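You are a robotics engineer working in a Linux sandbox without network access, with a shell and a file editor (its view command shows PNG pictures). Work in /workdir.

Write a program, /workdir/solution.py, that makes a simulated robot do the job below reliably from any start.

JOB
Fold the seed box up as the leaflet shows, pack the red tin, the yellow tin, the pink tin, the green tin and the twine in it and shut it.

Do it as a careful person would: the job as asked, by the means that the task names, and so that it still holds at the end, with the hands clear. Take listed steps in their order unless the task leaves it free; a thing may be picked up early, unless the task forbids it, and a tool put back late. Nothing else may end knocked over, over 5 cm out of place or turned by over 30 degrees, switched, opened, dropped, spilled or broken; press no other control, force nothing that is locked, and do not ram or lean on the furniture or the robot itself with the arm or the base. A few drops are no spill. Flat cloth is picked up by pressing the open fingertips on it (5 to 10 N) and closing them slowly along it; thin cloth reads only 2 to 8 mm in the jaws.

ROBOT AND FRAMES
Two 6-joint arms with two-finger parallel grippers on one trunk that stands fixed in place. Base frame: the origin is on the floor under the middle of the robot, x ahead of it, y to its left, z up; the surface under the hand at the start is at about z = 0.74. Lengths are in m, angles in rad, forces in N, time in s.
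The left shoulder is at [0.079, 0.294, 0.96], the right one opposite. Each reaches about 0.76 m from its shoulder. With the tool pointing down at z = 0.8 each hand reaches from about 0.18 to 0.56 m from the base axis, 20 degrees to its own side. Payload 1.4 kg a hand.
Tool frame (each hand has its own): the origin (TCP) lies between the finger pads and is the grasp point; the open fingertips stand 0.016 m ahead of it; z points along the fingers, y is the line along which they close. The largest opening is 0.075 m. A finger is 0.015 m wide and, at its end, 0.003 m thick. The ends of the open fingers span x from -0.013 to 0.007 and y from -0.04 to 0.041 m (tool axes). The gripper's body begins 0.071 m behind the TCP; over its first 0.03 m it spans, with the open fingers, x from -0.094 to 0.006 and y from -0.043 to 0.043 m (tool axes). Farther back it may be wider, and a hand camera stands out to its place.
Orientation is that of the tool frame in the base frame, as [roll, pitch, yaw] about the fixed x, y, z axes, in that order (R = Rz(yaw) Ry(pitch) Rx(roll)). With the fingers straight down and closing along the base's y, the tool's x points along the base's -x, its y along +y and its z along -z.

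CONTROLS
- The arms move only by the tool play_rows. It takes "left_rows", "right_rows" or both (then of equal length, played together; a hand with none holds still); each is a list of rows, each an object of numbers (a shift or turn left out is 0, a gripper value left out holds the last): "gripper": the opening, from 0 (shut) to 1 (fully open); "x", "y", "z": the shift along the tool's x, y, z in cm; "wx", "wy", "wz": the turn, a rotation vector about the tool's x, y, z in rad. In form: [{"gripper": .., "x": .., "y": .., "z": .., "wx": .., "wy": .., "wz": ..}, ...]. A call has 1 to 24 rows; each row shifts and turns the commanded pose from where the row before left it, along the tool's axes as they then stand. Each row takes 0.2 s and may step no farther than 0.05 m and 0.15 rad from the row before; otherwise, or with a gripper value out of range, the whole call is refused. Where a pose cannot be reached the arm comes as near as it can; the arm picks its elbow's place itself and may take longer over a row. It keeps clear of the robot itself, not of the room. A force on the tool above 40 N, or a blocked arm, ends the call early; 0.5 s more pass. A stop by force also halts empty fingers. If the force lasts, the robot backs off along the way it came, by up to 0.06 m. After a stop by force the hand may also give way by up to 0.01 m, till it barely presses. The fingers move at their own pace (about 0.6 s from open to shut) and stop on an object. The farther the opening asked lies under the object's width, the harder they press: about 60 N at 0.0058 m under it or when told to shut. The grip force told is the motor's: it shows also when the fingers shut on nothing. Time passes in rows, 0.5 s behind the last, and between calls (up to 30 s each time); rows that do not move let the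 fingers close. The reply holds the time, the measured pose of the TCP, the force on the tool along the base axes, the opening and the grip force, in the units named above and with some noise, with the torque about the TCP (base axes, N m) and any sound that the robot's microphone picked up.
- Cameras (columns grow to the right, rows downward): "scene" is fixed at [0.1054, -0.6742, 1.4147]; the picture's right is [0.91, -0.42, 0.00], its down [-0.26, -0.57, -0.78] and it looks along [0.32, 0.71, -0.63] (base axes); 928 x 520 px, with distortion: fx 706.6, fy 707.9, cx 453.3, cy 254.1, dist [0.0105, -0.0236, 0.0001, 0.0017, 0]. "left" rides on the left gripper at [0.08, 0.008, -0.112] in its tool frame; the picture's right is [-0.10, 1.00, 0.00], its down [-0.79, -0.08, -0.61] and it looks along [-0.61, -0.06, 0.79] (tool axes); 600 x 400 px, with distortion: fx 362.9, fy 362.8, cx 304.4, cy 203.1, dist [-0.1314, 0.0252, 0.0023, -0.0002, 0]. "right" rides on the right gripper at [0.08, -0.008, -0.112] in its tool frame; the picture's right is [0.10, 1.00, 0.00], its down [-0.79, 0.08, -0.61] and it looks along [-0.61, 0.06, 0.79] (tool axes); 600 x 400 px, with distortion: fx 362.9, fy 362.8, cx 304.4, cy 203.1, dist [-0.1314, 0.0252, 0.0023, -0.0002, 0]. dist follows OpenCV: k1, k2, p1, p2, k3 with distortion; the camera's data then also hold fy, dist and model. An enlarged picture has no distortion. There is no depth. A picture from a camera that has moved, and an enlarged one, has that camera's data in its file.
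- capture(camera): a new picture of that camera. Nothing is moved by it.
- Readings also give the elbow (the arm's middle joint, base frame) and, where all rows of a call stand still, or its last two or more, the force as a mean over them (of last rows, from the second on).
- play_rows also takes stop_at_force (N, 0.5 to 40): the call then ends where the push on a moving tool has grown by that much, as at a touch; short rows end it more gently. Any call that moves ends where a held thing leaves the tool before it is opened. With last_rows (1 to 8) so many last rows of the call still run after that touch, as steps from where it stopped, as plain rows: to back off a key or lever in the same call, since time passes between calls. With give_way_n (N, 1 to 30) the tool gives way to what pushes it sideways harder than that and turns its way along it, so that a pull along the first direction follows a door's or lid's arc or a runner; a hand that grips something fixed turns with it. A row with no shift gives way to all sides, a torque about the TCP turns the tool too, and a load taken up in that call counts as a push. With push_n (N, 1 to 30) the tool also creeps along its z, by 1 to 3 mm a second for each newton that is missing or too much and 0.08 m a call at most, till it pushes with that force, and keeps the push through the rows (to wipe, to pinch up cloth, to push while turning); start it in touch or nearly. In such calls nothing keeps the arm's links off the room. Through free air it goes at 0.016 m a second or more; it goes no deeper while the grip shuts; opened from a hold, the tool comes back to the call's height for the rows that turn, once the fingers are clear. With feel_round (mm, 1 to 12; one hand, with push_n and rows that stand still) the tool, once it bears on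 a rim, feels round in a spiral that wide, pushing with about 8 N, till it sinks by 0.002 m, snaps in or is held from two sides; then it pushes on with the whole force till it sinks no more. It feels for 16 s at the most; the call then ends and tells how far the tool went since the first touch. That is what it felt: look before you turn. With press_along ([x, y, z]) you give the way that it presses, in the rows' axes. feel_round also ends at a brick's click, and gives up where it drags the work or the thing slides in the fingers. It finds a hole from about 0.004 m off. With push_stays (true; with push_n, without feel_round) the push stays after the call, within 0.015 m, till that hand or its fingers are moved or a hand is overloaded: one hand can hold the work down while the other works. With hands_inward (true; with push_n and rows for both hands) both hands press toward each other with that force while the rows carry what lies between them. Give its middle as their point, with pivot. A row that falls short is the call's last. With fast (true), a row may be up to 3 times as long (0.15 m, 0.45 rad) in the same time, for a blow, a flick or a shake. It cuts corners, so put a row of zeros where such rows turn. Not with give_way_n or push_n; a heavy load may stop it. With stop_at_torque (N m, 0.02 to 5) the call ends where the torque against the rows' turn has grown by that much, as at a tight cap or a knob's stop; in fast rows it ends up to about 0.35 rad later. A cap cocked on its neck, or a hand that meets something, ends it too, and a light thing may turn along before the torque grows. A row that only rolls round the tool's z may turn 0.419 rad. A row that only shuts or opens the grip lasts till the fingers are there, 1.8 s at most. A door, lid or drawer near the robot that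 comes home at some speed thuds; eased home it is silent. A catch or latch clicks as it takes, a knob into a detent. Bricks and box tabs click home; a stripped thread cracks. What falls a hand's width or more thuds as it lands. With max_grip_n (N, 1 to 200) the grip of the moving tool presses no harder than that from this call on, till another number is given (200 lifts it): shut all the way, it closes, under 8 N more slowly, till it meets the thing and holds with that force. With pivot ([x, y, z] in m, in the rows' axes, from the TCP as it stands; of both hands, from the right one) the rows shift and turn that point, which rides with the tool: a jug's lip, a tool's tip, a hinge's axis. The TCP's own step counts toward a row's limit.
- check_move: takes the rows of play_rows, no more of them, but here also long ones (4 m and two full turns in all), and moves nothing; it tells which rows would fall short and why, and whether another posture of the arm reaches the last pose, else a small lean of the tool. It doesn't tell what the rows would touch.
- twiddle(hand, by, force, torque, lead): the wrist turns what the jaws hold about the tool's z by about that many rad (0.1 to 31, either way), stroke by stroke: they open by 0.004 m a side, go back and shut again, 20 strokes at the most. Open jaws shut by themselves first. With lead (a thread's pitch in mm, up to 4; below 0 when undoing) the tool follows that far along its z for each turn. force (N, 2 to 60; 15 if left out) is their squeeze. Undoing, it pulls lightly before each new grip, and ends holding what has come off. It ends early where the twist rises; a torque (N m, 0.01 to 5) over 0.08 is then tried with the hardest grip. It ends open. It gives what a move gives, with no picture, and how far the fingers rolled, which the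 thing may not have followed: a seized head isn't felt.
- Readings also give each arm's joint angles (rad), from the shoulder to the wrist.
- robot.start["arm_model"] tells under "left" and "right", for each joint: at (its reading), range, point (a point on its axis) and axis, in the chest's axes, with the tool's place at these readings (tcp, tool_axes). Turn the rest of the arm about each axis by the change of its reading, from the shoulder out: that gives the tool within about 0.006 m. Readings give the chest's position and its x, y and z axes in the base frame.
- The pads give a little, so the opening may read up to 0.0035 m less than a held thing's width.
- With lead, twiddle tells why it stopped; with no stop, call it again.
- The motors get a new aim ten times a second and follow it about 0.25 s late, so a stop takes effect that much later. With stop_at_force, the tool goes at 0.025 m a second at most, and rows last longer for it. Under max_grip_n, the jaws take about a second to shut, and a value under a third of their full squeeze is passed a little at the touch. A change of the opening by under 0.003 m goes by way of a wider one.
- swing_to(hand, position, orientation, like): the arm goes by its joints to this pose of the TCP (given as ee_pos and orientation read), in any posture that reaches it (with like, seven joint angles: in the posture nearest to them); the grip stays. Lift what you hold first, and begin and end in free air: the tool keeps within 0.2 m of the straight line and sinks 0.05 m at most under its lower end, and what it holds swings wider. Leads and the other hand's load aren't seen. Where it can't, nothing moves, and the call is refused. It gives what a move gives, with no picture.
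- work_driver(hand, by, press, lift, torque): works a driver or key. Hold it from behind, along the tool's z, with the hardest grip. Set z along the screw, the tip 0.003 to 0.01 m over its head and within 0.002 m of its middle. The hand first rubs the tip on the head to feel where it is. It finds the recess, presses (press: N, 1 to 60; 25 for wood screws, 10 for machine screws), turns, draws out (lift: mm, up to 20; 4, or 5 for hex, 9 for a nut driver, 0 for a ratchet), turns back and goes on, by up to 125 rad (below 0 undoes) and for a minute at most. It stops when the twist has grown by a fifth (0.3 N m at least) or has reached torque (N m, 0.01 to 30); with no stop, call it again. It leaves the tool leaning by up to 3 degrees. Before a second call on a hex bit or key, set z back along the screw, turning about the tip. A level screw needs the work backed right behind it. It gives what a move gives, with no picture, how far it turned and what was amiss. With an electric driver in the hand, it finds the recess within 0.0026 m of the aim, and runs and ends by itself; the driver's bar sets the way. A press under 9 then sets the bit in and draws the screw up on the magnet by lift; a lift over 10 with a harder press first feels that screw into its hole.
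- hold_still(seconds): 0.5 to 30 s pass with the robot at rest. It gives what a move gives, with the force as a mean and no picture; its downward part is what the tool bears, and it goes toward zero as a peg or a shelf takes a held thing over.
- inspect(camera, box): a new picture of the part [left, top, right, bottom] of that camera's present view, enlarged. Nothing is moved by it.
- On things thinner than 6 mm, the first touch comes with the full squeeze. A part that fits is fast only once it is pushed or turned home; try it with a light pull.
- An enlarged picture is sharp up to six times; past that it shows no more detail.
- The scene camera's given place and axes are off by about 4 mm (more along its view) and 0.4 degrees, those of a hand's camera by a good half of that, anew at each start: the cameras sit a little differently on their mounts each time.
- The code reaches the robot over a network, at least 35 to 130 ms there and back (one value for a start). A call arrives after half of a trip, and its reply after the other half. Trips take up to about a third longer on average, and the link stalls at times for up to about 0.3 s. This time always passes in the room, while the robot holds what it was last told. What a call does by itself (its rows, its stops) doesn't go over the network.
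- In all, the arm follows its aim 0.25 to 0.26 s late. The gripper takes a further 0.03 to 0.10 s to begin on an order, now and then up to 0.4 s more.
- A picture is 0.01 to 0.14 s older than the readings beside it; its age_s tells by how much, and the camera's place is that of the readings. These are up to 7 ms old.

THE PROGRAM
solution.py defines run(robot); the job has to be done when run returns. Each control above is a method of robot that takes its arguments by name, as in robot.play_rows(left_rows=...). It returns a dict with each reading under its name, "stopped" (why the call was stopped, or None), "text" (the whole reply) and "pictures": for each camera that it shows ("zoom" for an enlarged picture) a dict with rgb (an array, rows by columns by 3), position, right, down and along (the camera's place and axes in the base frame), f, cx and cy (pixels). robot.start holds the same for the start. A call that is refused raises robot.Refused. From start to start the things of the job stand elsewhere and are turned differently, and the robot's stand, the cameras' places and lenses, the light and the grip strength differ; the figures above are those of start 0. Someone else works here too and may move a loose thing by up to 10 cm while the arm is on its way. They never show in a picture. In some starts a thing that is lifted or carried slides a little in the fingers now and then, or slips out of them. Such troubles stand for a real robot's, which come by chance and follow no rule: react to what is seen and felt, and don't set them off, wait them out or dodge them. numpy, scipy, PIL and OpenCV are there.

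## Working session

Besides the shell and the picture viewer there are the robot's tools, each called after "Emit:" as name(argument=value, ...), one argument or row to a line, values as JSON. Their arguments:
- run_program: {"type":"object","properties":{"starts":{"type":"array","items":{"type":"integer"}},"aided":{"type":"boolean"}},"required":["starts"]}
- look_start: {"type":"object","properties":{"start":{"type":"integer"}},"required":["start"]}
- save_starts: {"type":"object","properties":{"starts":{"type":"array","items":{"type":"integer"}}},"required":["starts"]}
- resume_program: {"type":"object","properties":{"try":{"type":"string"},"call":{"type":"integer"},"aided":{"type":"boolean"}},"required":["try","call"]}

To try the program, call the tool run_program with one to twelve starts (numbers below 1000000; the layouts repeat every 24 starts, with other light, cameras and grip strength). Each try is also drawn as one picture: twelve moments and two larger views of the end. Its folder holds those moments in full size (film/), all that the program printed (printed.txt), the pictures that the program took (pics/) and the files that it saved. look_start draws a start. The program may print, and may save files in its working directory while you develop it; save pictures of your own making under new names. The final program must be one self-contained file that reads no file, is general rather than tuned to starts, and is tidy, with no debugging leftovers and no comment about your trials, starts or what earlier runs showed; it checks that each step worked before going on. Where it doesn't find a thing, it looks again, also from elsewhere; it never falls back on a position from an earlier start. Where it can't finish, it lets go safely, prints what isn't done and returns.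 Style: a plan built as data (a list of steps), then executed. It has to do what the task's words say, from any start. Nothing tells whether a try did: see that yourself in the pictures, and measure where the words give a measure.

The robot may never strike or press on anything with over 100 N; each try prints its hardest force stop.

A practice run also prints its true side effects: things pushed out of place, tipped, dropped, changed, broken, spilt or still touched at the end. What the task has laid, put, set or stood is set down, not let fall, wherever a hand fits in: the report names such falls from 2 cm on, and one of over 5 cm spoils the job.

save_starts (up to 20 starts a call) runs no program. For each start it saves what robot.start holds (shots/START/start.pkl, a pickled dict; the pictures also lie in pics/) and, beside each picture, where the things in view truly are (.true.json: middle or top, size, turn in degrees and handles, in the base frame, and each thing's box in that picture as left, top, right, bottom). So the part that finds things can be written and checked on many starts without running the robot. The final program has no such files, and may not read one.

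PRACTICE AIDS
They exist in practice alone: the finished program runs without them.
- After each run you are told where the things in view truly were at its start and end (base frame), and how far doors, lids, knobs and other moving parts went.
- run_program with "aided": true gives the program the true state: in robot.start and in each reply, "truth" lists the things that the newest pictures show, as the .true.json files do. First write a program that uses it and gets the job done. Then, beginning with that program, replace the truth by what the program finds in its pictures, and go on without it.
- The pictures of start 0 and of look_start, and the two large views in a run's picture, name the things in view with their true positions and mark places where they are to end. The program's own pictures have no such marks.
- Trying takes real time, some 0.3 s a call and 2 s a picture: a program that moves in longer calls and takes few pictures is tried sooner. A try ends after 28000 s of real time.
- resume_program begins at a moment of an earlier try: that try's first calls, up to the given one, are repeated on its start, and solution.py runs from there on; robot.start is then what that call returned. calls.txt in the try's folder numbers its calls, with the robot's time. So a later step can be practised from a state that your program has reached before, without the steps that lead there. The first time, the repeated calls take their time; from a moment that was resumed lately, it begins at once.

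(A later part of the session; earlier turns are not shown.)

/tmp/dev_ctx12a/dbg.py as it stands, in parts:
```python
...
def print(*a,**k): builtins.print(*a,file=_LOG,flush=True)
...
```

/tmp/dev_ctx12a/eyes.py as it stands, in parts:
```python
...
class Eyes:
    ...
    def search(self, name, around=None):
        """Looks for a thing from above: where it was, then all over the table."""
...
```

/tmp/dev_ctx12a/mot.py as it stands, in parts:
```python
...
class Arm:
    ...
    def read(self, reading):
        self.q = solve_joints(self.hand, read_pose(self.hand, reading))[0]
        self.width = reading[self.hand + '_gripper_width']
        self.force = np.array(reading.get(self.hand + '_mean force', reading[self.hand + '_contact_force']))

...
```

```bash
cd /workdir; cat dev/mot.py
```

```text
DOWN = np.diag([-1.0, 1.0, -1.0])
OPEN = 0.075
FRICTION = np.array([4.5, 13.5, 8.0, 4.5, 7.5, 7.5]) / 1000
STIFFNESS = np.array([80.0, 80.0, 80.0, 10.0, 10.0, 10.0])
PLAY = 0.0022
# An arm's errors: joint zeros, shift and tilt of its mount, shift and turn of its camera.
ERROR_SPREAD = np.array([0.035] * 6 + [0.01, 0.005, 0.004] + [0.01] * 2 + [0.0015] * 3 + [0.004] * 3)


class Trouble(Exception):
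    """A step has not worked."""


class Short(Trouble):
    """The robot has not gone all the way, for its own sake."""


def attitude(yaw, pitch=0.0, roll=0.0):
    """Fingers down, pitched away from the camera, rolled along the closing line, then turned (degrees)."""
    y, p, r = np.radians([yaw, pitch, roll])
    return rz(y) @ rx(r) @ ry(-p) @ DOWN


def at_tip(R, tip):
    return pose(R, np.asarray(tip) - R @ TIP)


def between(A, B, s):
    R = A[:3, :3] @ from_rotvec(s * rotvec(A[:3, :3].T @ B[:3, :3]))
    return at_tip(R, (1 - s) * apply(A, TIP) + s * apply(B, TIP))


def as_row(step):
    return dict(zip(('x', 'y', 'z', 'wx', 'wy', 'wz'), map(float, np.r_[100 * step[:3, 3], rotvec(step[:3, :3])])))


def read_pose(hand, reading):
    return pose(Rot.from_euler('xyz', reading[hand + '_orientation']).as_matrix(), reading[hand + '_ee_pos'])


def mount(hand, error):
    R = from_rotvec([error[9], error[10], 0.0])
    return pose(R, SHOULDER[hand] - R @ SHOULDER[hand] + error[6:9])


def wrist_sag(hand, q):
    points, axes, T = chain(hand, q)
    torque = np.sum(np.cross(apply(T, [-0.035, 0, -0.11]) - points, [0, 0, -9.0]) * axes, 1)
    return np.tanh(torque / 0.05) * [0, 0, 0, 0.004, 0.002, 0.004]


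def true_pose(hand, q, side, error):
    return mount(hand, error) @ forward(hand, q + error[:6] + wrist_sag(hand, q) - PLAY * side)


def make_hand():
    """Balls (x, y, z, radius; tool frame, m) that cover the hand's body, and those of a finger from its pad outward."""
    body = [(x, y, -72, 15) for x in (-80, -56, -32, -8) for y in (-32, -11, 11, 32)]
    body += [(-44, 0, z, 33) for z in (-100, -130, -160)] + [(x, 0, -123, 11) for x in range(0, 70, 16)] + [(86, 0, -121, 22)]
    levels = ((13.5, -7, 2.5), (6, -14, 3), (-3, -22, 4), (-13, -31, 6), (-24, -42, 8), (-37, -56, 11), (-52, -90, 12))
    finger = [(x, r, z, r) for z, edge, r in levels for x in np.linspace(6 - r, edge + r, 4)]
    return np.array(body) / 1000, np.array(finger) / 1000


BODY, FINGER = make_hand()
FINGER_BALLS = 2 * len(FINGER)


def balls(arm, q, width, as_read=False):
    """Centres and radii of balls that cover an arm: fingers first, then the hand's body, then the links."""
    error = 0 * arm.error if as_read else arm.error
    points, _, T = chain(arm.hand, q + error[:6])
    finger = FINGER + [0, width / 2, 0, 0]
    hand = np.vstack([finger, finger * [1, -1, 1, 1], BODY])
    links = [points[k] + s * (points[k + 1] - points[k]) for k in (1, 2) for s in np.linspace(0.2, 1, 5)] + [points[4]]
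    centres = np.vstack([apply(T, hand[:, :3]), links])
    return apply(mount(arm.hand, error), centres), np.r_[hand[:, 3], [0.05] * 5 + [0.044] * 5 + [0.04]]


def gap_to_robot(shape):
    """The room between an arm and the plate and columns that the arms stand on, less the distance that the robot keeps."""
    centres, radii = shape
    plate = np.hypot(np.maximum(centres[:, 0] - 0.16, 0), np.maximum(centres[:, 2] - 0.85, 0)) - radii - 0.008
    columns = cdist(centres[:, :2], [place[:2] for place in SHOULDER.values()]).min(1) - radii - 0.07
    return min(plate.min(), columns[:FINGER_BALLS + len(BODY)].min())


class Key:
    """Where a hand is to be: tool pose, opening (m), and the force (N, base axes) that a point of it is to push with."""

    def __init__(self, T, grip=None, push=(0, 0, 0), point=TIP, speed=0.15, by_joints=False, rest=0):
        self.T, self.grip, self.push, self.point = T, grip, np.array(push, float), np.array(point, float)
        self.speed, self.by_joints, self.rest = speed, by_joints, rest


class Arm:
    def __init__(self, hand, reading):
        self.hand = hand
        self.error = np.zeros(17)
        self.side, self.bias, self.push = np.zeros(6), np.zeros(6), np.zeros(3)
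        self.point, self.in_doubt, self.daring = TIP, False, 1.0
        self.sent = read_pose(hand, reading)
        self.read(reading)
        self.aim = self.q.copy()
        self.grip = self.width

    def read(self, reading):
        self.q = solve_joints(self.hand, read_pose(self.hand, reading))[0]
        self.width = reading[self.hand + '_gripper_width']
        self.force = np.array(reading.get(self.hand + '_mean force', reading[self.hand + '_contact_force']))

    def restart(self, reading):
        self.sent, self.aim, self.push, self.bias = read_pose(self.hand, reading), self.q.copy(), np.zeros(3), np.zeros(6)

    @property
    def T(self):
        return true_pose(self.hand, self.q, self.side, self.error)

    @property
    def tip(self):
        return apply(self.T, TIP)

    @property
    def goal(self):
        return true_pose(self.hand, self.aim, self.side, self.error)

    def needed(self):
        """The push that would bring the fingertips to their goal against what holds them now."""
        J = jacobian(self.hand, self.q, self.point)[:3]
        return self.push + np.linalg.solve(J / STIFFNESS @ J.T, apply(self.goal, self.point) - apply(self.T, self.point))

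    def joints(self, T):
        q, room = solve_joints(self.hand, inverse(mount(self.hand, self.error)) @ T)
        q = q - self.error[:6]
        return q - wrist_sag(self.hand, q), min(room + 0.03, np.min(q - Q_LOW), np.min(Q_HIGH - q))

    def share(self, q, push, point, width):
        """How much of a push the soft joints can give before the arm counts as blocked or as aimed at the robot itself."""
        J = jacobian(self.hand, q, point)
        lead = J[:3].T @ push / STIFFNESS
        share = 1 / max(1, max(np.abs(lead).max() / 0.2, np.linalg.norm(J[:3] @ lead) / 0.107, np.linalg.norm(J[3:] @ lead) / 0.35) / self.daring)
        while share * np.linalg.norm(push) > 3 and gap_to_robot(balls(self, q + share * lead, width, as_read=True)) < 0.003:
            share *= 0.93
        return share

    def row(self, q, push, grip):
        """The row that leads the joints to q, allowing for their friction and for the push."""
        self.side = np.clip(self.side + (q - self.aim - PLAY * self.side) / 0.004, -1, 1)
        self.aim, self.push = q + PLAY * self.side, push * self.share(q, push, self.point, self.width)
        lead = jacobian(self.hand, q, self.point)[:3].T @ self.push / STIFFNESS
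        command = np.clip(self.aim + FRICTION * self.side + self.bias + lead, Q_LOW + 0.005, Q_HIGH - 0.005)
        T = forward(self.hand, command)
        step = inverse(self.sent) @ T
        shift, turn = step[:3, 3], rotvec(step[:3, :3])
        share = min(1.0, 0.0495 / max(np.linalg.norm(shift), 1e-9), 0.149 / max(np.linalg.norm(turn), 1e-9))
        step = pose(from_rotvec(turn * share), shift * share)
        self.sent, row = self.sent @ step, as_row(step)
        if grip is not None and abs(grip - self.grip) > 1e-6:
            self.grip = grip
            row['gripper'] = float(np.clip(grip / OPEN, 0, 1))
        return row, {name: getattr(self, name) for name in ('sent', 'aim', 'side', 'push', 'point', 'grip')}


class Hands:
    def __init__(self, robot):
        self.robot = robot
        self.reading, self.heard = robot.start, ''
        self.arm = {h: Arm(h, robot.start) for h in HANDS}

    def __getitem__(self, hand):
        return self.arm[hand]

    def take(self, reply):
        self.reading = reply
        self.heard += ''.join(line for line in reply['text'].split('\n') if line.startswith('heard'))
        for arm in self.arm.values():
            arm.read(reply)

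    def play(self, rows, loose=False, **options):
        """Plays rows; where they end early, the arms' commands are set back to what was played.

        With loose, card that slides out from between the fingers is no reason to end."""
        while any(rows.values()):
            reply = self.robot.play_rows(**{h + '_rows': [row for row, _ in r[:24]] for h, r in rows.items()}, **options)
            self.take(reply)
            played, trouble = 24, reply['stopped'] or ''.join(line for line in reply['text'].split('\n') if 'short by' in line)
            if trouble:
                last = re.search(r'row (\d+)', trouble)
                played = int(last[1]) if last else 1
                for hand, part in rows.items():
                    vars(self[hand]).update(part[:played][-1][1], in_doubt=True)
                if not reply['stopped']:
                    raise Short(trouble)
                if not (loose and 'held thing' in trouble):
                    for hand, arm in self.arm.items():
                        arm.restart(reply)
                        arm.daring = max(0.7, arm.daring - 0.07 * ('blocked' in trouble and hand in trouble))
                    raise Trouble(trouble)
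                self.resume(reply)
            rows = {h: r[played:] for h, r in rows.items()}

    def resume(self, reply):
        """Gives both arms back the commands that a stop has taken from them."""
        rows = {}
        for hand, arm in self.arm.items():
            poses = [between(read_pose(hand, reply), arm.sent, s) for s in np.linspace(0, 1, 5)]
            rows[hand] = [(as_row(inverse(A) @ B), {}) for A, B in zip(poses, poses[1:])]
        if DEV: print('RESUMED')
        self.play(rows, loose=True)

    def move(self, paths, **options):
        """Leads each hand through its keys; the hands pass their n-th keys together."""
        for hand, path in paths.items():
            if min(self[hand].joints(key.T)[1] for key in path) < -0.01:
                raise Trouble(f'a pose is out of the {hand} arm\'s reach')
        rows = {h: [] for h in paths}
        for n in range(max(map(len, paths.values()))):
            keys = {h: path[min(n, len(path) - 1)] for h, path in paths.items()}
            legs = {h: self.leg(self[h], key) for h, key in keys.items()}
            count = max(c for c, _ in legs.values())
            rest = max(key.rest for key in keys.values())
            for h, key in keys.items():
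                arm, grip, push, point = self[h], self[h].grip, self[h].push, self[h].point
                for k in range(count + rest):
                    s = min(1.0, (k + 1) / count)
                    width = None if key.grip is None else grip + s * (key.grip - grip)
                    if width is not None and s < 1 and min(abs(width - arm.grip), abs(width - key.grip)) < 0.0035:
                        width = None
                    arm.point = point + s * (key.point - point)
                    rows[h].append(arm.row(legs[h][1](s), push + s * (key.push - push), width))
        self.play(rows, **options)

    def travel(self, hand, way):
        arm = self[hand]
        arm.bias = np.zeros(6)
        self.move({hand: [Key(true_pose(hand, q, 0, arm.error), speed=0.2, by_joints=True) for q in way]})
        if arm.in_doubt:
            arm.sent, arm.in_doubt = forward(hand, arm.q + FRICTION * arm.side), False
            self.move({hand: [Key(arm.goal, rest=1)]})

    @staticmethod
    def leg(arm, key):
        A, start = arm.goal, arm.aim - PLAY * arm.side
        end = arm.joints(key.T)[0]

        def joints(s):
            return start + s * (end - start) if key.by_joints else arm.joints(between(A, key.T, s))[0]
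        poses = [forward(arm.hand, joints(s)) for s in np.linspace(0, 1, 5)]
        way = 4 * max(np.linalg.norm(P[:3, 3] - Q[:3, 3]) for P, Q in zip(poses, poses[1:]))
        turn = 4 * max(np.linalg.norm(rotvec(P[:3, :3].T @ Q[:3, :3])) for P, Q in zip(poses, poses[1:]))
        return max(1, int(np.ceil(max(way / min(0.2 * key.speed, 0.042), turn / min(1.6 * key.speed, 0.13)) - 0.05))), joints

    def settle(self, hands, within=0.0012, tries=3):
        """Works off what the joints' friction has left of the way; only for hands that touch nothing."""
        for _ in range(tries):
            rows = {}
            for arm in map(self.arm.get, hands):
                if np.linalg.norm(apply(arm.goal, TIP) - arm.tip) > within:
                    miss, side = arm.aim - arm.q, arm.side.copy()
                    turned = (miss * side < 0) & (np.abs(miss) > 0.003)
                    arm.bias = np.clip(arm.bias + np.where(turned, 0.6, 1.0) * miss, -0.03, 0.03)
                    target = arm.aim - PLAY * side
                    arm.side = np.where(turned, np.sign(miss), side)
                    arm.aim = target + PLAY * arm.side
                    rows[arm.hand] = [arm.row(target, arm.push, None)]
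            if not rows:
                break
            self.play(rows)
```

```bash
cd /workdir; F="== 19" N=75 A=1 dev/lg 063 28 | grep -v "view " | cut -c1-150; F="== 19" N=70 A=1 dev/lg 063 33 | grep -v "view " | cut -c1-150
```

```text
## 28
== 19 lid over and flap tucked in
look v121 err 0 -2 -0 top:85/90 inner:94/90 FW:98/102 | 
[1403] L -29 79 64 e -4 3 4 w0.1/44 n 1 -2 -2 | 
[1407] L -22 76 51 e 3 3 -2 w0.1/43 n 0 -4 -12 | 
[1412] R -1 -110 176 e -1 -2 3 w0.0/40 n 0 1 -1 | lid=64
[1413] R -3 -120 147 e -3 3 12 w29.6/0 n 1 2 -3 | top=90 flap=66 lid=26
[1414] R -2 -128 90 e -2 -2 -7 w49.5/0 n 0 1 -1 | box 373 242 0 flap=62 FW=101
[1416] R 11 -129 73 e 11 -6 3 w51.7/0 n -1 5 -3 | box 376 244 2 lid=19 back=-0 FW=100 yellow [425 267 753] pink [430 219 753] green [322 211 753]
[1418] R 24 -114 78 e 24 -8 5 w55.8/0 n -3 8 -4 | box 377 246 4 lid=22 FW=98 red [317 263 753] yellow [426 271 753] pink [433 223 753] green [325 211 
[1419] R 35 -98 81 e 35 -10 4 w55.8/0 n -4 9 -4 | box 378 249 7 lid=26 FW=96 yellow [426 275 753] pink [434 227 753] twine [380 239 754]
[1420] R 7 -61 72 e 7 10 -7 w55.9/0 n -2 -2 1 | box 378 253 10 back=3 lid=28 yellow [425 281 753] pink [436 234 753] green [329 213 753] twine [381 24
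[1421] R -2 -57 81 e -2 2 -7 w61.8/0 n 0 -2 1 | 
[1422] R 0 -45 99 e 0 3 5 w67.7/0 n 0 -1 0 | 
[1423] R -1 -34 101 e -1 3 8 w74.6/0 n 0 0 -1 | 
[1424] R -2 -30 87 e -2 1 0 w74.6/0 n 0 0 -0 | 
[1425] R -2 -27 84 e -2 1 1 w74.6/0 n 0 0 -0 | 
[1426] R -1 -28 83 e -1 0 0 w74.6/0 n 0 0 -0 | 
[1426] R -2 -28 83 e -2 0 -1 w74.6/0 n 0 0 -1 | 
[1430] L -25 2 170 e 0 -7 -5 w59.3/0 n 1 1 3 | FW=93
look v130 err -1 1 -1 back:33/3 lid:7/28 top:85/89 FW:98/93 | 
TROUBLE [<2075 in shut>, <2097 in swing_lid>, <1508 in look>] the box has shifted | 
look v132 err 1 -1 -1 flap:58/62 | 
place [375. 230.] 0.0 room 10 gain 17.5
look v133 err 1 -1 -1 top:85/89 inner:94/90 | 
[1549] L 96 6 31 e -1 6 2 w40.1/0 n 0 -1 -1 | 
[1552] L 98 1 31 e 1 1 2 w2.2/29 n 0 0 -1 | 
[1553] L 84 -19 31 e 5 -1 2 w2.2/27 n 0 0 -0 | box 367 243 3 red [307 261 753] yellow [417 265 753] pink [422 217 753] green [313 209 753] twine [368 
[1557] L 96 -2 80 e -3 -2 -4 w40.4/0 n 0 1 2 | 
look v135 err -1 -0 -1 top:85/89 inner:94/90 | 
look v137 err -1 -1 -0 top:85/89 inner:94/90 | 
[1583] L -3 81 64 e -3 4 4 w0.3/39 n 1 -3 -3 | 
[1587] L 1 75 51 e 1 2 -2 w0.3/39 n 0 -4 -11 | 
[1591] R -1 -112 175 e -1 -3 3 w0.2/42 n 0 1 -1 | lid=67
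[1593] R -2 -120 146 e -2 3 11 w29.8/0 n 0 2 -3 | lid=28
[1594] R -1 -127 90 e -1 -2 -7 w50.2/0 n 0 1 -1 | lid=27
[1596] R 10 -131 74 e 10 -7 3 w52.2/0 n -1 5 -3 | box 368 243 4 lid=19 back=-0 FW=90 green [316 208 753]
[1598] R 23 -119 76 e 23 -13 3 w56.5/0 n -3 10 -5 | box 370 244 6 lid=21 FW=88 red [310 258 753] yellow [419 268 753] pink [427 221 753] green [319 20
[1598] R 36 -103 76 e 36 -15 -1 w56.3/1 n -5 10 -4 | box 370 247 8 lid=24 FW=86 yellow [419 272 753] pink [428 226 753]
[1599] R 9 -66 73 e 9 5 -6 w56.2/0 n -2 1 -1 | box 370 250 11 back=3 lid=29 yellow [418 276 753] pink [429 230 753] green [322 208 753] twine [374 237
[1601] R -6 -54 81 e -6 5 -6 w62.5/0 n 0 -1 0 | 
[1602] R -2 -47 97 e -2 0 3 w68.5/0 n 0 1 -1 | 
[1603] R -2 -38 92 e -2 -1 -0 w74.9/0 n 0 1 -1 | 
[1604] R -3 -31 88 e -3 0 0 w74.9/0 n 0 1 -1 | 
[1605] R -2 -28 83 e -2 0 -1 w74.9/0 n 0 1 -1 | 
[1606] R -2 -28 82 e -2 0 -1 w74.9/0 n 0 1 -1 | 
[1607] R -2 -29 81 e -2 -1 -2 w74.9/0 n 0 0 -1 | 
[1610] L 0 2 169 e 0 -7 -6 w59.8/0 n 0 1 3 | 
look v143 err 1 2 -1 back:93/3 lid:20/29 top:84/89 | 
TROUBLE [<2075 in shut>, <2097 in swing_lid>, <1508 in look>] the box has shifted | 
## 33
== 19 lid over and flap tucked in
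look v128 err -1 -3 0 | 
[1529] L -4 81 62 e -4 4 2 w0.0/38 n 1 -2 -2 | 
[1533] L -1 77 48 e -1 4 -5 w0.0/38 n 0 -4 -11 | 
[1538] R 1 -116 167 e 1 -7 -5 w0.2/32 n 0 1 0 | front=90 lid=52 FFE=91
[1539] R 0 -125 133 e 0 -1 -2 w30.2/0 n 0 1 -0 | lid=51
[1540] R 0 -127 94 e 0 -1 -3 w49.7/0 n 0 1 0 | lid=49 back=34
[1542] R -1 -124 69 e -1 -1 -2 w51.7/0 n 0 1 0 | lid=45
[1544] R 0 -111 71 e 0 -5 -2 w55.4/0 n 0 3 -1 | box 397 235 -8 lid=47 back=46
[1545] R 0 -86 79 e 0 1 2 w55.7/0 n 0 3 -1 | back=65 lid=45
[1546] R 1 -70 81 e 1 1 1 w55.7/0 n 0 2 -1 | back=78 lid=42
[1547] R 0 -60 85 e 0 0 -3 w62.3/0 n 0 2 0 | back=85 lid=39
[1548] R 0 -47 94 e 0 1 1 w68.3/0 n 0 2 -0 | back=89
[1549] R 1 -37 93 e 1 0 1 w75.2/0 n 0 2 -0 | back=90 lid=44
[1550] R 1 -32 89 e 1 -1 1 w75.2/0 n 0 3 -1 | lid=51
[1551] R 0 -29 85 e 0 -1 1 w75.2/0 n 0 3 -1 | lid=57
[1552] R 0 -27 87 e 0 1 4 w75.2/0 n 0 3 -2 | lid=55
[1553] R 2 -29 85 e 2 -1 2 w75.3/0 n 0 1 -3 | 
[1556] L 2 4 169 e 2 -6 -7 w59.9/0 n -1 1 4 | 
look v133 err -3 -1 1 back:94/90 lid:52/56 flap:68/63 | box 398 235 -8
[1604] R 4 -79 33 e 4 -1 -4 w68.1/0 n -1 0 -1 | lid=61
[1606] L -3 15 128 e -3 3 -2 w58.6/0 n 0 -1 1 | top=86
[1610] L -3 28 102 e -3 4 0 w58.7/0 n 1 -1 -3 | lid=62 front=89
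[1611] R 1 -79 34 e 1 -1 -9 w68.0/0 n -1 -1 3 | 
[1612] L -4 30 103 e -4 6 1 w51.9/0 n 1 -2 -3 | box 398 236 -8
[1612] R 1 -78 35 e 1 0 -8 w68.0/0 n -1 -1 3 | 
[1614] L -3 32 100 e -3 7 -1 w48.8/0 n 1 -3 -4 | flap=70 lid=65
[1614] R 1 -76 38 e 1 3 -5 w68.0/0 n -1 0 2 | 
[1616] L -4 34 95 e -4 8 -3 w44.0/0 n 1 -4 -4 | flap=80 lid=67
[1616] R 1 -75 38 e 1 3 -5 w68.1/0 n 0 0 2 | 
[1617] L -4 38 90 e -4 11 -6 w38.2/0 n 1 -5 -4 | flap=87 lid=70
[1617] R 1 -75 38 e 1 3 -5 w68.4/0 n 0 1 2 | 
[1618] L -4 41 86 e -4 11 -3 w38.2/0 n 2 -6 -6 | lid=73
[1618] R 1 -75 38 e 1 3 -5 w68.4/1 n 0 1 2 | 
[1619] L -2 44 84 e -2 11 4 w40.9/6 n 3 -8 -11 | front=90
[1619] R 0 -75 38 e 0 3 -5 w68.0/0 n 0 1 2 | 
[1620] L -2 44 84 e -2 11 4 w40.9/5 n 3 -8 -12 | 
[1620] R 1 -75 38 e 1 3 -5 w68.0/1 n 0 1 2 | 
[1624] L -1 29 104 e -1 4 2 w52.4/0 n 1 -1 -3 | flap=64 back=87 lid=65 front=89
[1624] R 0 -78 37 e 0 1 -6 w67.9/0 n 0 -1 2 | 
[1626] L -2 32 100 e -2 7 -0 w47.9/0 n 1 -3 -4 | flap=68 lid=68
[1626] R 0 -77 37 e 0 1 -6 w68.0/0 n 0 0 2 | 
[1627] L -3 34 95 e -3 8 -4 w43.5/0 n 1 -4 -4 | flap=76 lid=71
[1627] R -1 -77 38 e -1 2 -5 w68.0/0 n 0 1 2 | 
[1629] L -3 40 90 e -3 13 -7 w35.4/1 n 1 -6 -4 | flap=86 lid=74 red [448 243 753]
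[1629] R -1 -76 38 e -1 2 -5 w68.1/1 n 0 1 2 | 
[1630] L -2 42 87 e -2 13 -2 w35.6/0 n 2 -7 -7 | lid=76
[1630] R -1 -76 38 e -1 2 -5 w68.5/1 n 0 1 2 | 
[1632] L -1 45 85 e -1 12 5 w38.5/9 n 3 -8 -11 | back=88 front=90
[1632] R -1 -76 38 e -1 2 -5 w68.5/1 n 0 1 2 | 
[1633] L -1 45 84 e -1 12 4 w38.4/8 n 3 -8 -12 | 
[1633] R -1 -76 38 e -1 2 -5 w68.5/1 n 0 1 2 | 
[1637] L 0 29 104 e 0 5 2 w52.3/0 n 1 -1 -3 | flap=64 back=86 lid=67 front=89
[1637] R 0 -78 37 e 0 0 -6 w68.4/0 n 0 0 2 | 
[1638] L -1 32 101 e -1 7 1 w48.5/0 n 1 -3 -4 | lid=69
[1638] R -1 -77 37 e -1 1 -6 w68.5/0 n 0 0 2 | 
[1640] L -3 35 95 e -3 9 -4 w43.7/0 n 1 -4 -4 | box 397 236 -8 flap=74 lid=72
[1640] R -1 -77 38 e -1 1 -5 w68.5/0 n 0 1 2 | 
[1642] L -3 41 90 e -3 14 -7 w32.4/1 n 2 -6 -5 | flap=87 lid=76
[1642] R -1 -76 38 e -1 2 -5 w68.3/1 n 0 1 2 | 
[1643] L -1 44 88 e -1 14 -2 w32.7/0 n 2 -8 -8 | 
[1643] R -1 -77 38 e -1 2 -5 w68.3/1 n 0 1 2 | 
[1645] L 0 46 86 e 0 13 6 w36.8/9 n 3 -9 -11 | box 398 236 -8 inner=94 front=90
```

```bash
cd /workdir; for s in 24 29 35; do F="== 19" N=70 A=1 dev/lg 063 $s | grep -v "view " | awk '/^look/{n++} n==2' | grep -v "\] R" | cut -c1-110 | head -13; done; ls runs/063_start33/pics | grep zoom
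```

```text
look v117 err 0 2 1 flap:70/62 | box 378 141 -2
[1414] L -4 18 126 e -4 3 1 w57.9/0 n 0 0 -1 | 
[1416] L 1 25 101 e 1 0 -1 w57.6/1 n 0 0 -1 | lid=63 inner=91 front=89
[1418] L 0 30 100 e 0 5 -2 w51.6/0 n 0 -1 -1 | flap=67 lid=65
[1419] L 0 31 98 e 0 5 -2 w49.0/0 n 0 -2 -1 | flap=74 lid=67
[1421] L 0 32 97 e 0 5 -1 w43.2/0 n 0 -3 -2 | flap=87 lid=68 FFE=90
[1422] L 1 34 94 e 1 7 -3 w38.4/0 n 0 -4 -2 | flap=96 lid=70
[1424] L 1 37 87 e 1 7 -3 w38.4/1 n 0 -5 -3 | lid=74
[1425] L 1 39 79 e 1 6 -1 w42.5/3 n 0 -5 -4 | back=89 lid=77
[1427] L 0 39 78 e 0 6 -2 w39.4/0 n 0 -4 -5 | lid=79
[1430] L 0 40 65 e 0 5 -5 w40.2/0 n 0 -1 -2 | box 377 148 -2 flap=91 back=87 lid=87 red [429 165 753] yellow [
[1431] L 0 42 56 e 0 6 -4 w36.3/0 n 0 -1 -2 | box 377 149 -2 flap=88 lid=91
[1432] L 0 43 50 e 0 6 -2 w36.3/0 n 0 -1 -5 | flap=86 lid=94
look v105 err 3 0 0 | 
[1236] L -2 18 123 e -2 0 0 w59.1/0 n 0 0 -0 | 
[1237] L 0 23 101 e 0 -1 -1 w59.1/0 n 0 0 -1 | lid=64
[1239] L -1 26 100 e -1 2 -2 w53.3/1 n 0 0 -1 | box 378 86 0
[1241] L -1 27 99 e -1 2 -2 w48.4/1 n 0 -1 -1 | box 378 85 0 flap=74 lid=68
[1243] L -1 30 95 e -1 4 -4 w43.1/1 n 0 -2 0 | flap=85 back=89 lid=70
[1244] L -1 30 94 e -1 3 -3 w38.0/1 n 0 -3 -1 | flap=98
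[1245] L -1 32 87 e -1 2 -2 w38.0/1 n 0 -3 -1 | flap=100 lid=74
[1247] L -1 34 78 e -1 1 -2 w39.0/1 n 0 -2 -1 | lid=79
[1248] L -1 34 79 e -1 1 -1 w39.0/1 n 0 -2 -1 | 
[1251] L -2 35 70 e -2 0 -0 w39.9/0 n 0 0 -1 | box 379 88 -1 flap=92 back=87 lid=84 red [320 107 753] yellow [
[1252] L -3 38 57 e -3 2 -4 w35.8/0 n 0 0 -2 | box 379 89 0 flap=89 lid=91
[1253] L -3 39 51 e -3 2 -2 w35.6/0 n 0 0 -5 | flap=86 lid=93
look v136 err -0 0 1 | 
[1644] L 2 20 120 e 2 3 -3 w60.3/0 n -1 0 1 | 
[1647] L 0 22 100 e 0 -2 -3 w60.3/0 n 0 1 0 | lid=64 front=89
[1649] L 0 26 97 e 0 1 -5 w55.2/0 n -1 0 1 | lid=66
[1651] L 0 28 96 e 0 2 -4 w48.6/0 n 0 -1 1 | flap=76 lid=68
[1653] L 0 29 93 e 0 3 -5 w43.4/2 n -1 -1 2 | flap=88 back=89 lid=71
[1654] L -1 30 90 e -1 3 -7 w38.8/1 n -1 -1 2 | flap=99 lid=73
[1656] L -1 32 83 e -1 2 -6 w38.8/0 n -1 -1 2 | flap=101 lid=77
[1657] L 0 32 77 e 0 -1 -3 w39.8/0 n -1 0 1 | flap=104 lid=81
[1658] L 0 32 77 e 0 -1 -3 w39.8/0 n -1 0 1 | 
[1661] L -1 35 68 e -1 0 -2 w39.8/0 n 0 0 0 | box 375 84 1 flap=92 back=87 lid=86 red [323  51 753] pink [320 
[1662] L -2 38 54 e -2 1 -7 w35.8/0 n -1 0 -0 | flap=88 lid=92
[1664] L -2 38 51 e -2 1 -2 w35.8/0 n 0 0 -5 | flap=86 lid=94
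086_zoom.json
086_zoom.png
1013_zoom.json
1013_zoom.png
1021_zoom.json
1021_zoom.png
1026_zoom.json
1026_zoom.png
1039_zoom.json
1039_zoom.png
1074_zoom.json
1074_zoom.png
1143_zoom.json
1143_zoom.png
1151_zoom.json
1151_zoom.png
1156_zoom.json
1156_zoom.png
1163_zoom.json
1163_zoom.png
1228_zoom.json
1228_zoom.png
1252_zoom.json
1252_zoom.png
1294_zoom.json
1294_zoom.png
1306_zoom.json
1306_zoom.png
448_zoom.json
448_zoom.png
544_zoom.json
544_zoom.png
673_zoom.json
673_zoom.png
762_zoom.json
762_zoom.png
857_zoom.json
857_zoom.png
929_zoom.json
929_zoom.png
954_zoom.json
954_zoom.png
```

```bash
cd /workdir; F="== 6" N=100 A=1 dev/lg 063 31 | grep -v "view " | cut -c1-130 | head -42
```

```text
## 31
== 6 far back ear in
arrange 0.0176 ('right', 1, 0, 90) [-60, 160]
look v45 err 1 1 0 | 
[420] L -58 161 -0 e 2 1 -2 w0.1/46 n 0 0 -11 | 
[422] R 82 -116 40 e 0 -1 7 w60.4/1 n 0 0 -2 | FBE=-2 front=-1 FS=68
[424] R 89 -119 36 e 8 -3 3 w37.5/0 n -1 1 -0 | FS=64
[430] R 75 -36 28 e -1 -2 -5 w0.0/22 n 0 0 1 | 
[437] R 75 -36 28 e -1 -2 -6 w0.0/22 n 0 0 2 | 
[440] R 48 -76 24 e -4 -3 -9 w0.0/22 n 0 0 3 | 
[442] R 51 -74 74 e -1 -1 -10 w30.1/0 n 0 0 3 | 
look v47 err 1 1 0 FBE:2/-2 | 
TROUBLE [<1794 in ear>] the far back ear does not stay in | 
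look v49 err 1 1 0 | 
place [375.  30.] 6.0 room 9 gain 2.6
arrange 0.0165 ('right', 1, 0, 90) [-60, 160]
look v50 err 1 -0 0 | 
[491] L -62 163 1 e -2 3 -1 w0.1/46 n 0 -1 -13 | 
[492] R 78 -114 33 e -3 1 -0 w60.0/0 n 0 0 -0 | 
[495] R 81 -114 35 e 0 1 1 w33.0/0 n 0 0 -0 | 
[500] R 76 -35 34 e 1 -1 0 w0.0/0 n 0 0 -0 | 
[507] R 76 -35 34 e 0 -1 0 w0.0/0 n 0 0 -0 | 
[510] R 51 -74 31 e -1 -1 -2 w0.0/0 n 0 0 1 | 
[512] R 52 -74 80 e 0 -1 -4 w30.1/0 n 0 0 1 | NFE=90
look v52 err 2 0 0 | 
TROUBLE [<1794 in ear>] the far back ear does not stay in | 
look v54 err 2 1 0 | 
place [380.  30.] -9.0 room 9 gain 6.2
look v55 err 2 -1 -0 | 
[555] L 99 0 31 e 2 0 2 w40.0/0 n 0 0 -1 | box 376 30 5 FS=58 front=0
[558] L 93 -1 31 e -4 -1 1 w2.1/42 n 1 0 -1 | box 378 30 5 FS=89
[560] L 91 -20 31 e -6 1 2 w2.2/31 n 1 0 -1 | box 378 30 -7
[563] L 105 -1 79 e 9 -1 -5 w40.2/0 n -2 1 2 | box 380 32 -8 FS=72
look v57 err 1 0 -0 | 
arrange 0.0122 ('right', 1, 0, 82) [-60, 160]
look v58 err 2 -0 -0 | 
[586] L -60 162 1 e 0 2 -0 w0.0/42 n 0 0 -12 | box 379 32 -8
[587] R 82 -118 34 e -4 -3 -1 w59.9/0 n 0 0 0 | FBE=-1
[590] R 87 -114 38 e 1 2 2 w36.2/1 n 0 0 -1 | FBE=7
[596] R 81 -33 36 e 0 1 -0 w2.5/19 n 0 0 0 | box 379 32 -8 tilt 1 FBE=152 FS=80 inner=2 front=-3
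[602] R 80 -33 36 e 0 1 -0 w2.5/19 n 0 0 0 | 
[605] R 58 -72 39 e 1 2 -0 w2.5/19 n 0 0 0 | box 379 31 -8 FBE=90 inner=0 front=-1
```

```bash
cd /workdir; F="== 8" N=400 A=1 dev/lg 063 31 | grep -v "view " | grep -v "| $" | cut -c1-130 | head -75
```

```text
## 31
== 8 front wall up
arrange 0.0061 ['left', 0, 1, 15] [0, -50]
look v64 err 2 1 -0 | box 379 32 -8
level -0.7
[690] L -2 115 0 e -2 -1 -1 w65.6/7 n 0 -6 -15 | top=1
[691] L -2 115 0 e -2 -2 -1 w65.2/11 n 0 -5 -15 | inner=3 top=3
[693] L -1 113 1 e -1 -4 -1 w63.5/9 n 0 -5 -16 | inner=14 top=14
[694] L -1 121 2 e -1 3 0 w65.4/0 n 0 -1 -7 | inner=-0 top=0
[710] L 2 192 -0 e 2 -1 1 w74.7/0 n 0 0 -1 | FFE=89
[736] L -2 181 -1 e -2 -3 1 w75.1/1 n 0 -6 -5 | box 379 33 -8
level -0.6
[739] L -4 149 -1 e -4 1 -1 w64.8/8 n 0 -6 -16 | box 379 32 -8
[742] L -4 119 1 e -4 -2 -1 w62.0/10 n 0 -6 -16 | inner=3 top=3
[743] L -3 117 0 e -3 -4 -1 w60.1/9 n 0 -5 -16 | inner=13 top=14
[745] L -3 125 1 e -3 4 -0 w59.7/0 n 0 -1 -7 | inner=-0 top=0
[747] L 1 195 46 e 1 -1 1 w74.9/0 n 0 0 -0 | box 379 33 -8
[761] L 5 146 57 e 5 -15 0 w61.5/0 n 0 0 0 | front=0
level 0.4
[786] L -5 115 -0 e -5 0 -2 w65.3/13 n 1 -6 -16 | inner=1 top=2
[787] L -5 116 0 e -5 -2 -1 w64.7/11 n 1 -6 -16 | inner=4 top=4
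[789] L -5 115 0 e -5 -4 -1 w62.7/9 n 1 -5 -16 | inner=15 top=15
[791] L -4 122 1 e -4 3 -0 w63.5/0 n 1 -1 -7 | inner=-0 top=0
[816] L 4 182 80 e 4 -1 1 w74.6/0 n 0 0 0 | box 378 33 -8
level -0.4
[836] L -4 114 0 e -4 -3 -1 w66.2/10 n 0 -5 -15 | inner=3 top=3
[838] L -3 112 0 e -3 -4 -1 w64.3/8 n 0 -5 -16 | inner=14 top=14
[840] L -3 120 1 e -3 3 -0 w65.7/0 n 0 -1 -7 | inner=-0 top=0
look v82 err 0 1 0 | box 379 34 -8
place [375.  30.] 6.0 room 9 gain 2.2
arrange 0.003 ['left', 0, 1, 15] [0, -50]
[922] L -2 144 -1 e -2 -2 -1 w74.7/0 n 0 -6 -15 | box 378 34 -8
level -0.5
[926] L -2 112 -0 e -2 -1 -2 w66.0/12 n 0 -6 -15 | top=1
[926] L -2 114 0 e -2 -3 -1 w65.9/12 n 0 -5 -15 | inner=3 top=4
[928] L -1 112 -0 e -1 -5 -2 w63.8/8 n 0 -5 -15 | inner=15 top=15
[930] L 0 118 1 e 0 1 -0 w63.3/0 n 0 0 -6 | inner=-1 top=1
level -0.4
[974] L -3 114 -0 e -3 0 -2 w65.3/11 n 0 -6 -15 | inner=0 top=2
[974] L -3 115 0 e -3 -2 -1 w65.2/10 n 0 -5 -15 | inner=2 top=4
[976] L -2 114 -0 e -2 -4 -2 w61.7/9 n 0 -5 -15 | inner=14 top=15
[978] L -1 122 1 e -1 4 -0 w61.4/0 n 0 -1 -7 | inner=-1 top=1
level -0.2
[1023] L -2 117 0 e -2 -2 -1 w64.3/10 n 0 -6 -15 | inner=2 top=4
[1025] L -2 117 -0 e -2 -2 -2 w59.4/8 n 0 -6 -15 | inner=13 top=15
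[1027] L -1 124 1 e -1 5 -0 w59.2/0 n 0 -1 -7 | inner=-1 top=2
[1049] L 2 165 54 e 2 3 -3 w62.7/1 n -1 -4 2 | inner=11 top=14 front=20
[1050] L 1 150 71 e 1 3 -2 w46.6/1 n -1 -3 2 | front=33
[1051] L 2 129 87 e 2 -1 1 w34.8/1 n 0 -3 -0 | top=15 front=47
[1056] L 2 182 80 e 2 1 -2 w74.7/0 n -1 0 1 | inner=0 top=3 front=21
[1071] L 0 133 71 e 0 -1 1 w35.5/0 n 0 -2 -0 | inner=6 top=10 front=51
[1073] L 1 122 76 e 1 -4 4 w1.6/60 n 0 -1 0 | box 378 35 -8 inner=8 front=52
[1076] L 0 137 32 e 0 2 -0 w1.6/60 n 0 0 -7 | inner=76 top=13 front=-0
[1079] L 1 57 84 e 1 3 -1 w1.6/60 n 0 -6 0 | box 377 35 -8 inner=22 top=4 front=94 FFE=100 NFE=112
[1083] L 0 105 81 e 0 0 1 w1.6/60 n 0 0 -0 | inner=32 front=60 FFE=90 NFE=90
[1085] L 0 122 125 e 0 0 0 w65.1/0 n 0 0 -0 | front=50
-- call 551 t 1098 cpu 89
== 9 inner wall rolled over the ears
arrange 0.0111 ['left', -40, 1, 0] [0, -50]
look v98 err 1 0 0 | box 377 36 -8
[1116] L -41 45 74 e -1 1 -3 w64.8/0 n 0 -2 -3 | top=10 inner=56 NFE=97 front=91 NS=80
[1117] L -41 42 67 e -1 4 1 w65.0/1 n 0 -2 -8 | inner=62 NFE=109 front=93 FS=74
[1118] L -41 41 63 e -1 1 5 w62.6/2 n 0 -1 -12 | top=11 inner=66 NFE=117
[1120] L -40 42 60 e 0 0 6 w60.0/3 n 0 -2 -16 | inner=68 NFE=119 FS=76
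[1121] L -40 42 56 e 0 -2 6 w57.2/3 n 0 -1 -20 | top=12 inner=72 NFE=115 NS=79 FS=77
[1122] L -41 42 55 e -1 -5 8 w52.9/4 n 0 0 -22 | inner=75 NFE=113
[1124] L -40 42 53 e 0 -5 9 w51.2/4 n 0 0 -23 | top=14 FS=79
[1125] L -41 42 53 e -1 -6 10 w50.5/4 n 0 0 -23 | inner=76
[1127] L -41 41 52 e -1 -7 10 w49.7/3 n 1 0 -23 | top=15 inner=77 NS=80 FS=80
[1130] L -41 42 51 e -1 -6 10 w49.7/3 n 0 0 -23 | inner=79
[1131] L -41 42 50 e -1 -6 10 w49.1/4 n 0 0 -23 | inner=80 NS=82 FS=82
[1133] L -41 42 49 e -1 -7 10 w48.2/4 n 0 0 -23 | inner=82 NFE=112
[1134] L -41 42 49 e -1 -7 11 w47.2/3 n 1 0 -23 | inner=84 NS=84 FS=83
[1135] L -41 43 48 e -1 -6 11 w47.2/3 n 1 0 -23 | inner=85 front=92
[1136] L -41 43 48 e -1 -6 11 w45.7/3 n 0 0 -24 | inner=87 NFE=111
```

```bash
cd /workdir; python3 - <<'E'
from PIL import Image
import glob
a=[Image.open(f'runs/063_start33/pics/{n}_zoom.png') for n in (1013,1021)]
z=sorted(glob.glob('runs/063_start31/pics/*zoom.png')); print(z)
a+=[Image.open(p) for p in (z[3],z[-1])]
W=640;H=360
im=Image.new('RGB',(2*W,2*H))
for k,p in enumerate(a): im.paste(p.resize((W,H)),((k%2)*W,(k//2)*H))
im.save('/tmp/a.png')
E
```

```text
['runs/063_start31/pics/253_zoom.png', 'runs/063_start31/pics/283_zoom.png', 'runs/063_start31/pics/478_zoom.png', 'runs/063_start31/pics/630_zoom.png', 'runs/063_start31/pics/667_zoom.png', 'runs/063_start31/pics/716_zoom.png', 'runs/063_start31/pics/765_zoom.png', 'runs/063_start31/pics/813_zoom.png', 'runs/063_start31/pics/866_zoom.png']
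```

View /tmp/a.png

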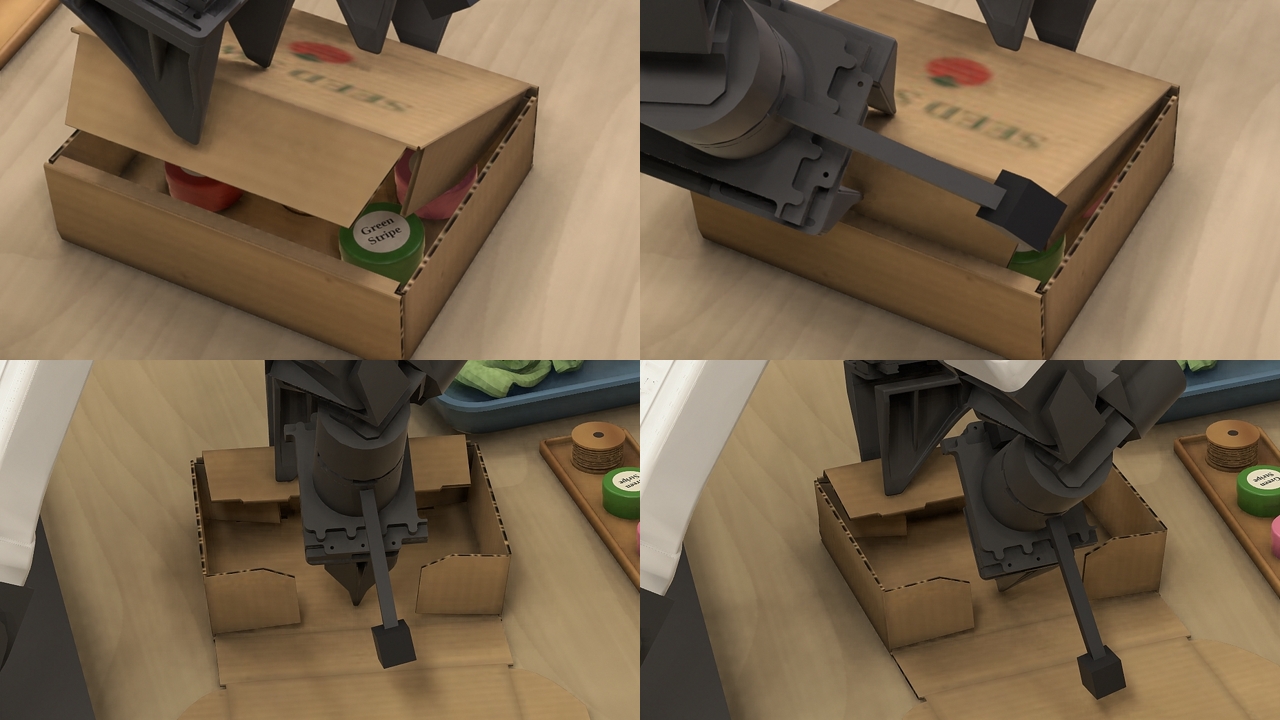

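```bash
cd /workdir; cat > /tmp/fl.py <<'E'
import re,sys
for s in range(24,36):
    L=open(f'/workdir/runs/063_start{s}/log.txt').read().split('\n')
    st={}; step=None; out=[]; sides=[]
    for i,l in enumerate(L):
        if l.startswith('=='):
            step=int(l.split()[1])
            if step in (2,4,8,9): sides.append(f"{st.get('FS')}/{st.get('NS')}")
        for k,v in re.findall(r'(\w+)=(-?\d+)',l.split('|')[-1]): st[k]=int(v)
        if step==8 and l.startswith('['):
            w=re.search(r'w([\d.]+)/(\d+) n (\S+) (\S+) (\S+)',l)
            if w and -8<=int(w[5])<=-5 and int(w[4])>-3 and 55<float(w[1])<68: out.append(f"[w{pw} {pk} > {st.get('top')},{st.get('inner')}]")
            pk=f"{st.get('top')},{st.get('inner')}"; pw=w[1]
    print(s,sides,*out)
E
python3 /tmp/fl.py; cat dev/world.py
```

```text
24 ['79/None', '79/79', '80/80', '76/80'] [w60.9 14,14 > 0,0] [w56.4 17,15 > 1,-1]
25 ['77/None', '77/77', '78/77', '76/77'] [w65.4 16,15 > 1,0] [w64.0 16,14 > 1,0]
26 ['80/None', '80/79', '80/80', '79/80'] [w65.7 17,16 > 3,1]
27 []
28 ['80/None', '80/80', '80/80', '80/80'] [w61.8 15,15 > 0,0] [w62.9 16,14 > 1,-1] [w62.2 16,14 > 1,-1] [w63.2 16,13 > 2,-1]
29 ['79/None', '79/78', '80/78', '80/78'] [w60.9 15,15 > 0,0]
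30 ['81/None', '79/78', '81/79', '76/79'] [w61.0 15,14 > 1,-1]
31 ['71/None', '71/81', '72/81', '72/81'] [w63.5 14,14 > 0,0] [w60.1 14,13 > 0,0] [w62.7 15,15 > 0,0] [w64.3 14,14 > 0,0] [w63.8 15,15 > 1,-1] [w61.7 15,14 > 1,-1] [w59.4 15,13 > 2,-1]
32 ['80/None', '80/80', '80/80', '80/80'] [w63.6 15,15 > 1,0]
33 ['73/None', '73/78', '73/78', '70/77']
34 ['79/None', '79/80', '79/81', '79/81']
35 ['76/None', '76/76', '77/77', '75/75'] [w65.1 16,15 > 1,-1] [w57.9 16,14 > 2,-1] [w2.1 4,31 > 4,31]
def gap_between(first, second):
    return np.min(cdist(first[0], second[0]) - first[1][:, None] - second[1])


def gap_between_arms(first, second):
    """The room between two arms, less the distance that the robot itself keeps round its links."""
    links = first[1][:, None] > 0.035, second[1] > 0.035
    return np.min(cdist(first[0], second[0]) - first[1][:, None] - second[1] - np.where(links[0] | links[1], 0.05, 0.005))


def make_edges(outline):
    along = np.roll(outline, -1, 0) - outline
    normals = np.c_[along[:, 1], -along[:, 0]] / np.linalg.norm(along, axis=1)[:, None]
    return normals, np.sum(normals * outline, 1)


EDGES = {name: make_edges(panel[3]) for name, panel in PANELS.items()}


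def beyond_outline(name, points):
    normals, offsets = EDGES[name]
    return np.max(points[..., :2] @ normals.T - offsets, -1)


CELL = 0.005
GRID = np.stack(np.meshgrid(np.arange(0.1, 0.9, CELL), np.arange(-0.6, 0.7, CELL), [TABLE], indexing='ij'), -1)[:, :, 0]


class World:
    """What is known of the box and of what else stands on the table."""

    def __init__(self):
        self.box = box_frame(0.33, 0.1, 0)
        self.fold = dict.fromkeys(PANELS, 0.0)
        self.goods, self.packed = {}, {}
        self.clutter = np.ones((2, 2, 2))

    def frames(self, **changes):
        return panel_frames(self.box, {k: np.radians(changes.get(k, a)) for k, a in self.fold.items()})

    def shut(self):
        return self.fold['back'] + self.fold['lid'] > 175

    def feet(self):
        return {**self.goods, **{name: apply(self.box, place) for name, place in self.packed.items()}}

    def gap_to_box(self, shape, frames):
        centres, radii = shape
        gap = 1.0
        for name, F in frames.items():
            local = apply(inverse(F), centres)
            gap = min(gap, np.min(np.hypot(np.maximum(beyond_outline(name, local), 0), local[:, 2]) - radii))
        return gap - CARD / 2

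    def gap_to_room(self, shape, picking=False):
        centres, radii = shape
        table = (centres[:, 2] - radii)[FINGER_BALLS:] - TABLE
        return min(gap_to_robot(shape), table.min(), np.min((self.to_clutter(centres) - radii)[FINGER_BALLS * picking:]))

    def furnish(self, heights):
        solid = heights[..., None] > CELL * np.arange(80)
        self.clutter = (ndi.distance_transform_edt(~solid) * CELL).astype(np.float32)

    def to_clutter(self, points):
        return ndi.map_coordinates(self.clutter, np.moveaxis((points - GRID[0, 0]) / CELL, -1, 0), order=1, mode='nearest')


def resting_joints(hand):
    return np.array([0.7 if hand == 'left' else -0.5, 0.05, 0.05, 1.3, 0.0, 0.0])


class Router:
    """Finds ways through free air for the arms."""

    def __init__(self, hands, world):
        self.hands, self.world = hands, world

    def gap(self, arm, q, frames, other):
        shape = balls(arm, q, arm.width)
        return min(self.world.gap_to_box(shape, frames), self.world.gap_to_room(shape), gap_between_arms(shape, other),
                   np.min(shape[0][:, 2] - shape[1]) - TABLE)

    def way(self, hand, start, end, other_joints):
        """Joint places that lead an arm from start to end, clear of everything; None if none is found."""
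        arm, partner = self.hands[hand], self.hands[other_hand(hand)]
        frames, other = self.world.frames(), balls(partner, other_joints, partner.width)
        ends = [(forward(hand, q), self.gap(arm, q, frames, other)) for q in (start, end)]
        if gap_between_arms(balls(arm, end, arm.width), other) < 0:
            return None

        def free(a, b):
            for s in sorted(np.linspace(0, 1, 3 + int(np.abs((b - a) * [3, 3, 3, 2, 2, 1]).max() / 0.08)), key=lambda s: abs(s - 0.5)):
                q = a + s * (b - a)
                place = forward(hand, q)[:3, 3]
                need = min([0.03] + [gap - 0.002 + 0.15 * np.linalg.norm(place - T[:3, 3]) for T, gap in ends])
                if self.gap(arm, q, frames, other) < need:
                    return False
            return True

        def raised(q, height):
            T = forward(hand, q)
            inward = (SHOULDER[hand] - T[:3, 3]) * [1, 1, 0]
            for share in (0, 0.1, 0.2):
                joints, room = solve_joints(hand, pose(T[:3, :3], T[:3, 3] + height * UP + share * inward))
                if room > 0:
                    return joints
            return q
        if free(start, end):
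            return [end]
        lifts = [(raised(start, h), raised(end, h)) for h in (0.04, 0.09, 0.16)]
        for a, b in lifts:
            for places in ([b], [a], [a, b]):
                if all(map(free, [start] + places, places + [end])):
                    return places + [end]
        outs = [a for a, _ in lifts if free(start, a)][-1:]
        ins = [b for _, b in lifts if free(b, end)][-1:]
        chance = np.random.default_rng(0)
        for n in range(80):
            via = (start + end) / 2 + chance.random() * (resting_joints(hand) - (start + end) / 2) + chance.normal(0, 0.3, 6)
            via = np.clip(via, Q_LOW + 0.2, Q_HIGH - 0.2)
            if solve_joints(hand, forward(hand, via))[1] > 0.1 and self.gap(arm, via, frames, other) > 0.03:
                a, b = (outs if n % 2 else []), (ins if n % 4 < 2 else [])
                if free(([start] + a)[-1], via) and free(via, (b + [end])[0]):
                    return a + [via] + b + [end]
        return None

    def go(self, **targets):
        """Brings hands to poses (None: to rest), one after the other; a hand without a target steps aside if need be."""
        goals = {h: resting_joints(h) if T is None else self.hands[h].joints(T)[0] for h, T in targets.items()}
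        moves = list(goals.items())
        rests = [(h, resting_joints(h)) for h in HANDS]
        orders = [moves, moves[::-1]] + [[r] + m for r in rests for m in (moves, moves[::-1])] + [rests + moves, rests[::-1] + moves]
        for order in orders:
            places, legs = {h: self.hands[h].aim for h in HANDS}, []
            for hand, q in order:
                if np.abs(q - places[hand]).max() > 0.01:
                    legs.append((hand, self.way(hand, places[hand], q, places[other_hand(hand)])))
                    places[hand] = q
                    if legs[-1][1] is None:
                        break
            else:
                for hand, way in legs:
                    self.hands.travel(hand, way)
                return
        raise Trouble('no free way for the arms')
```

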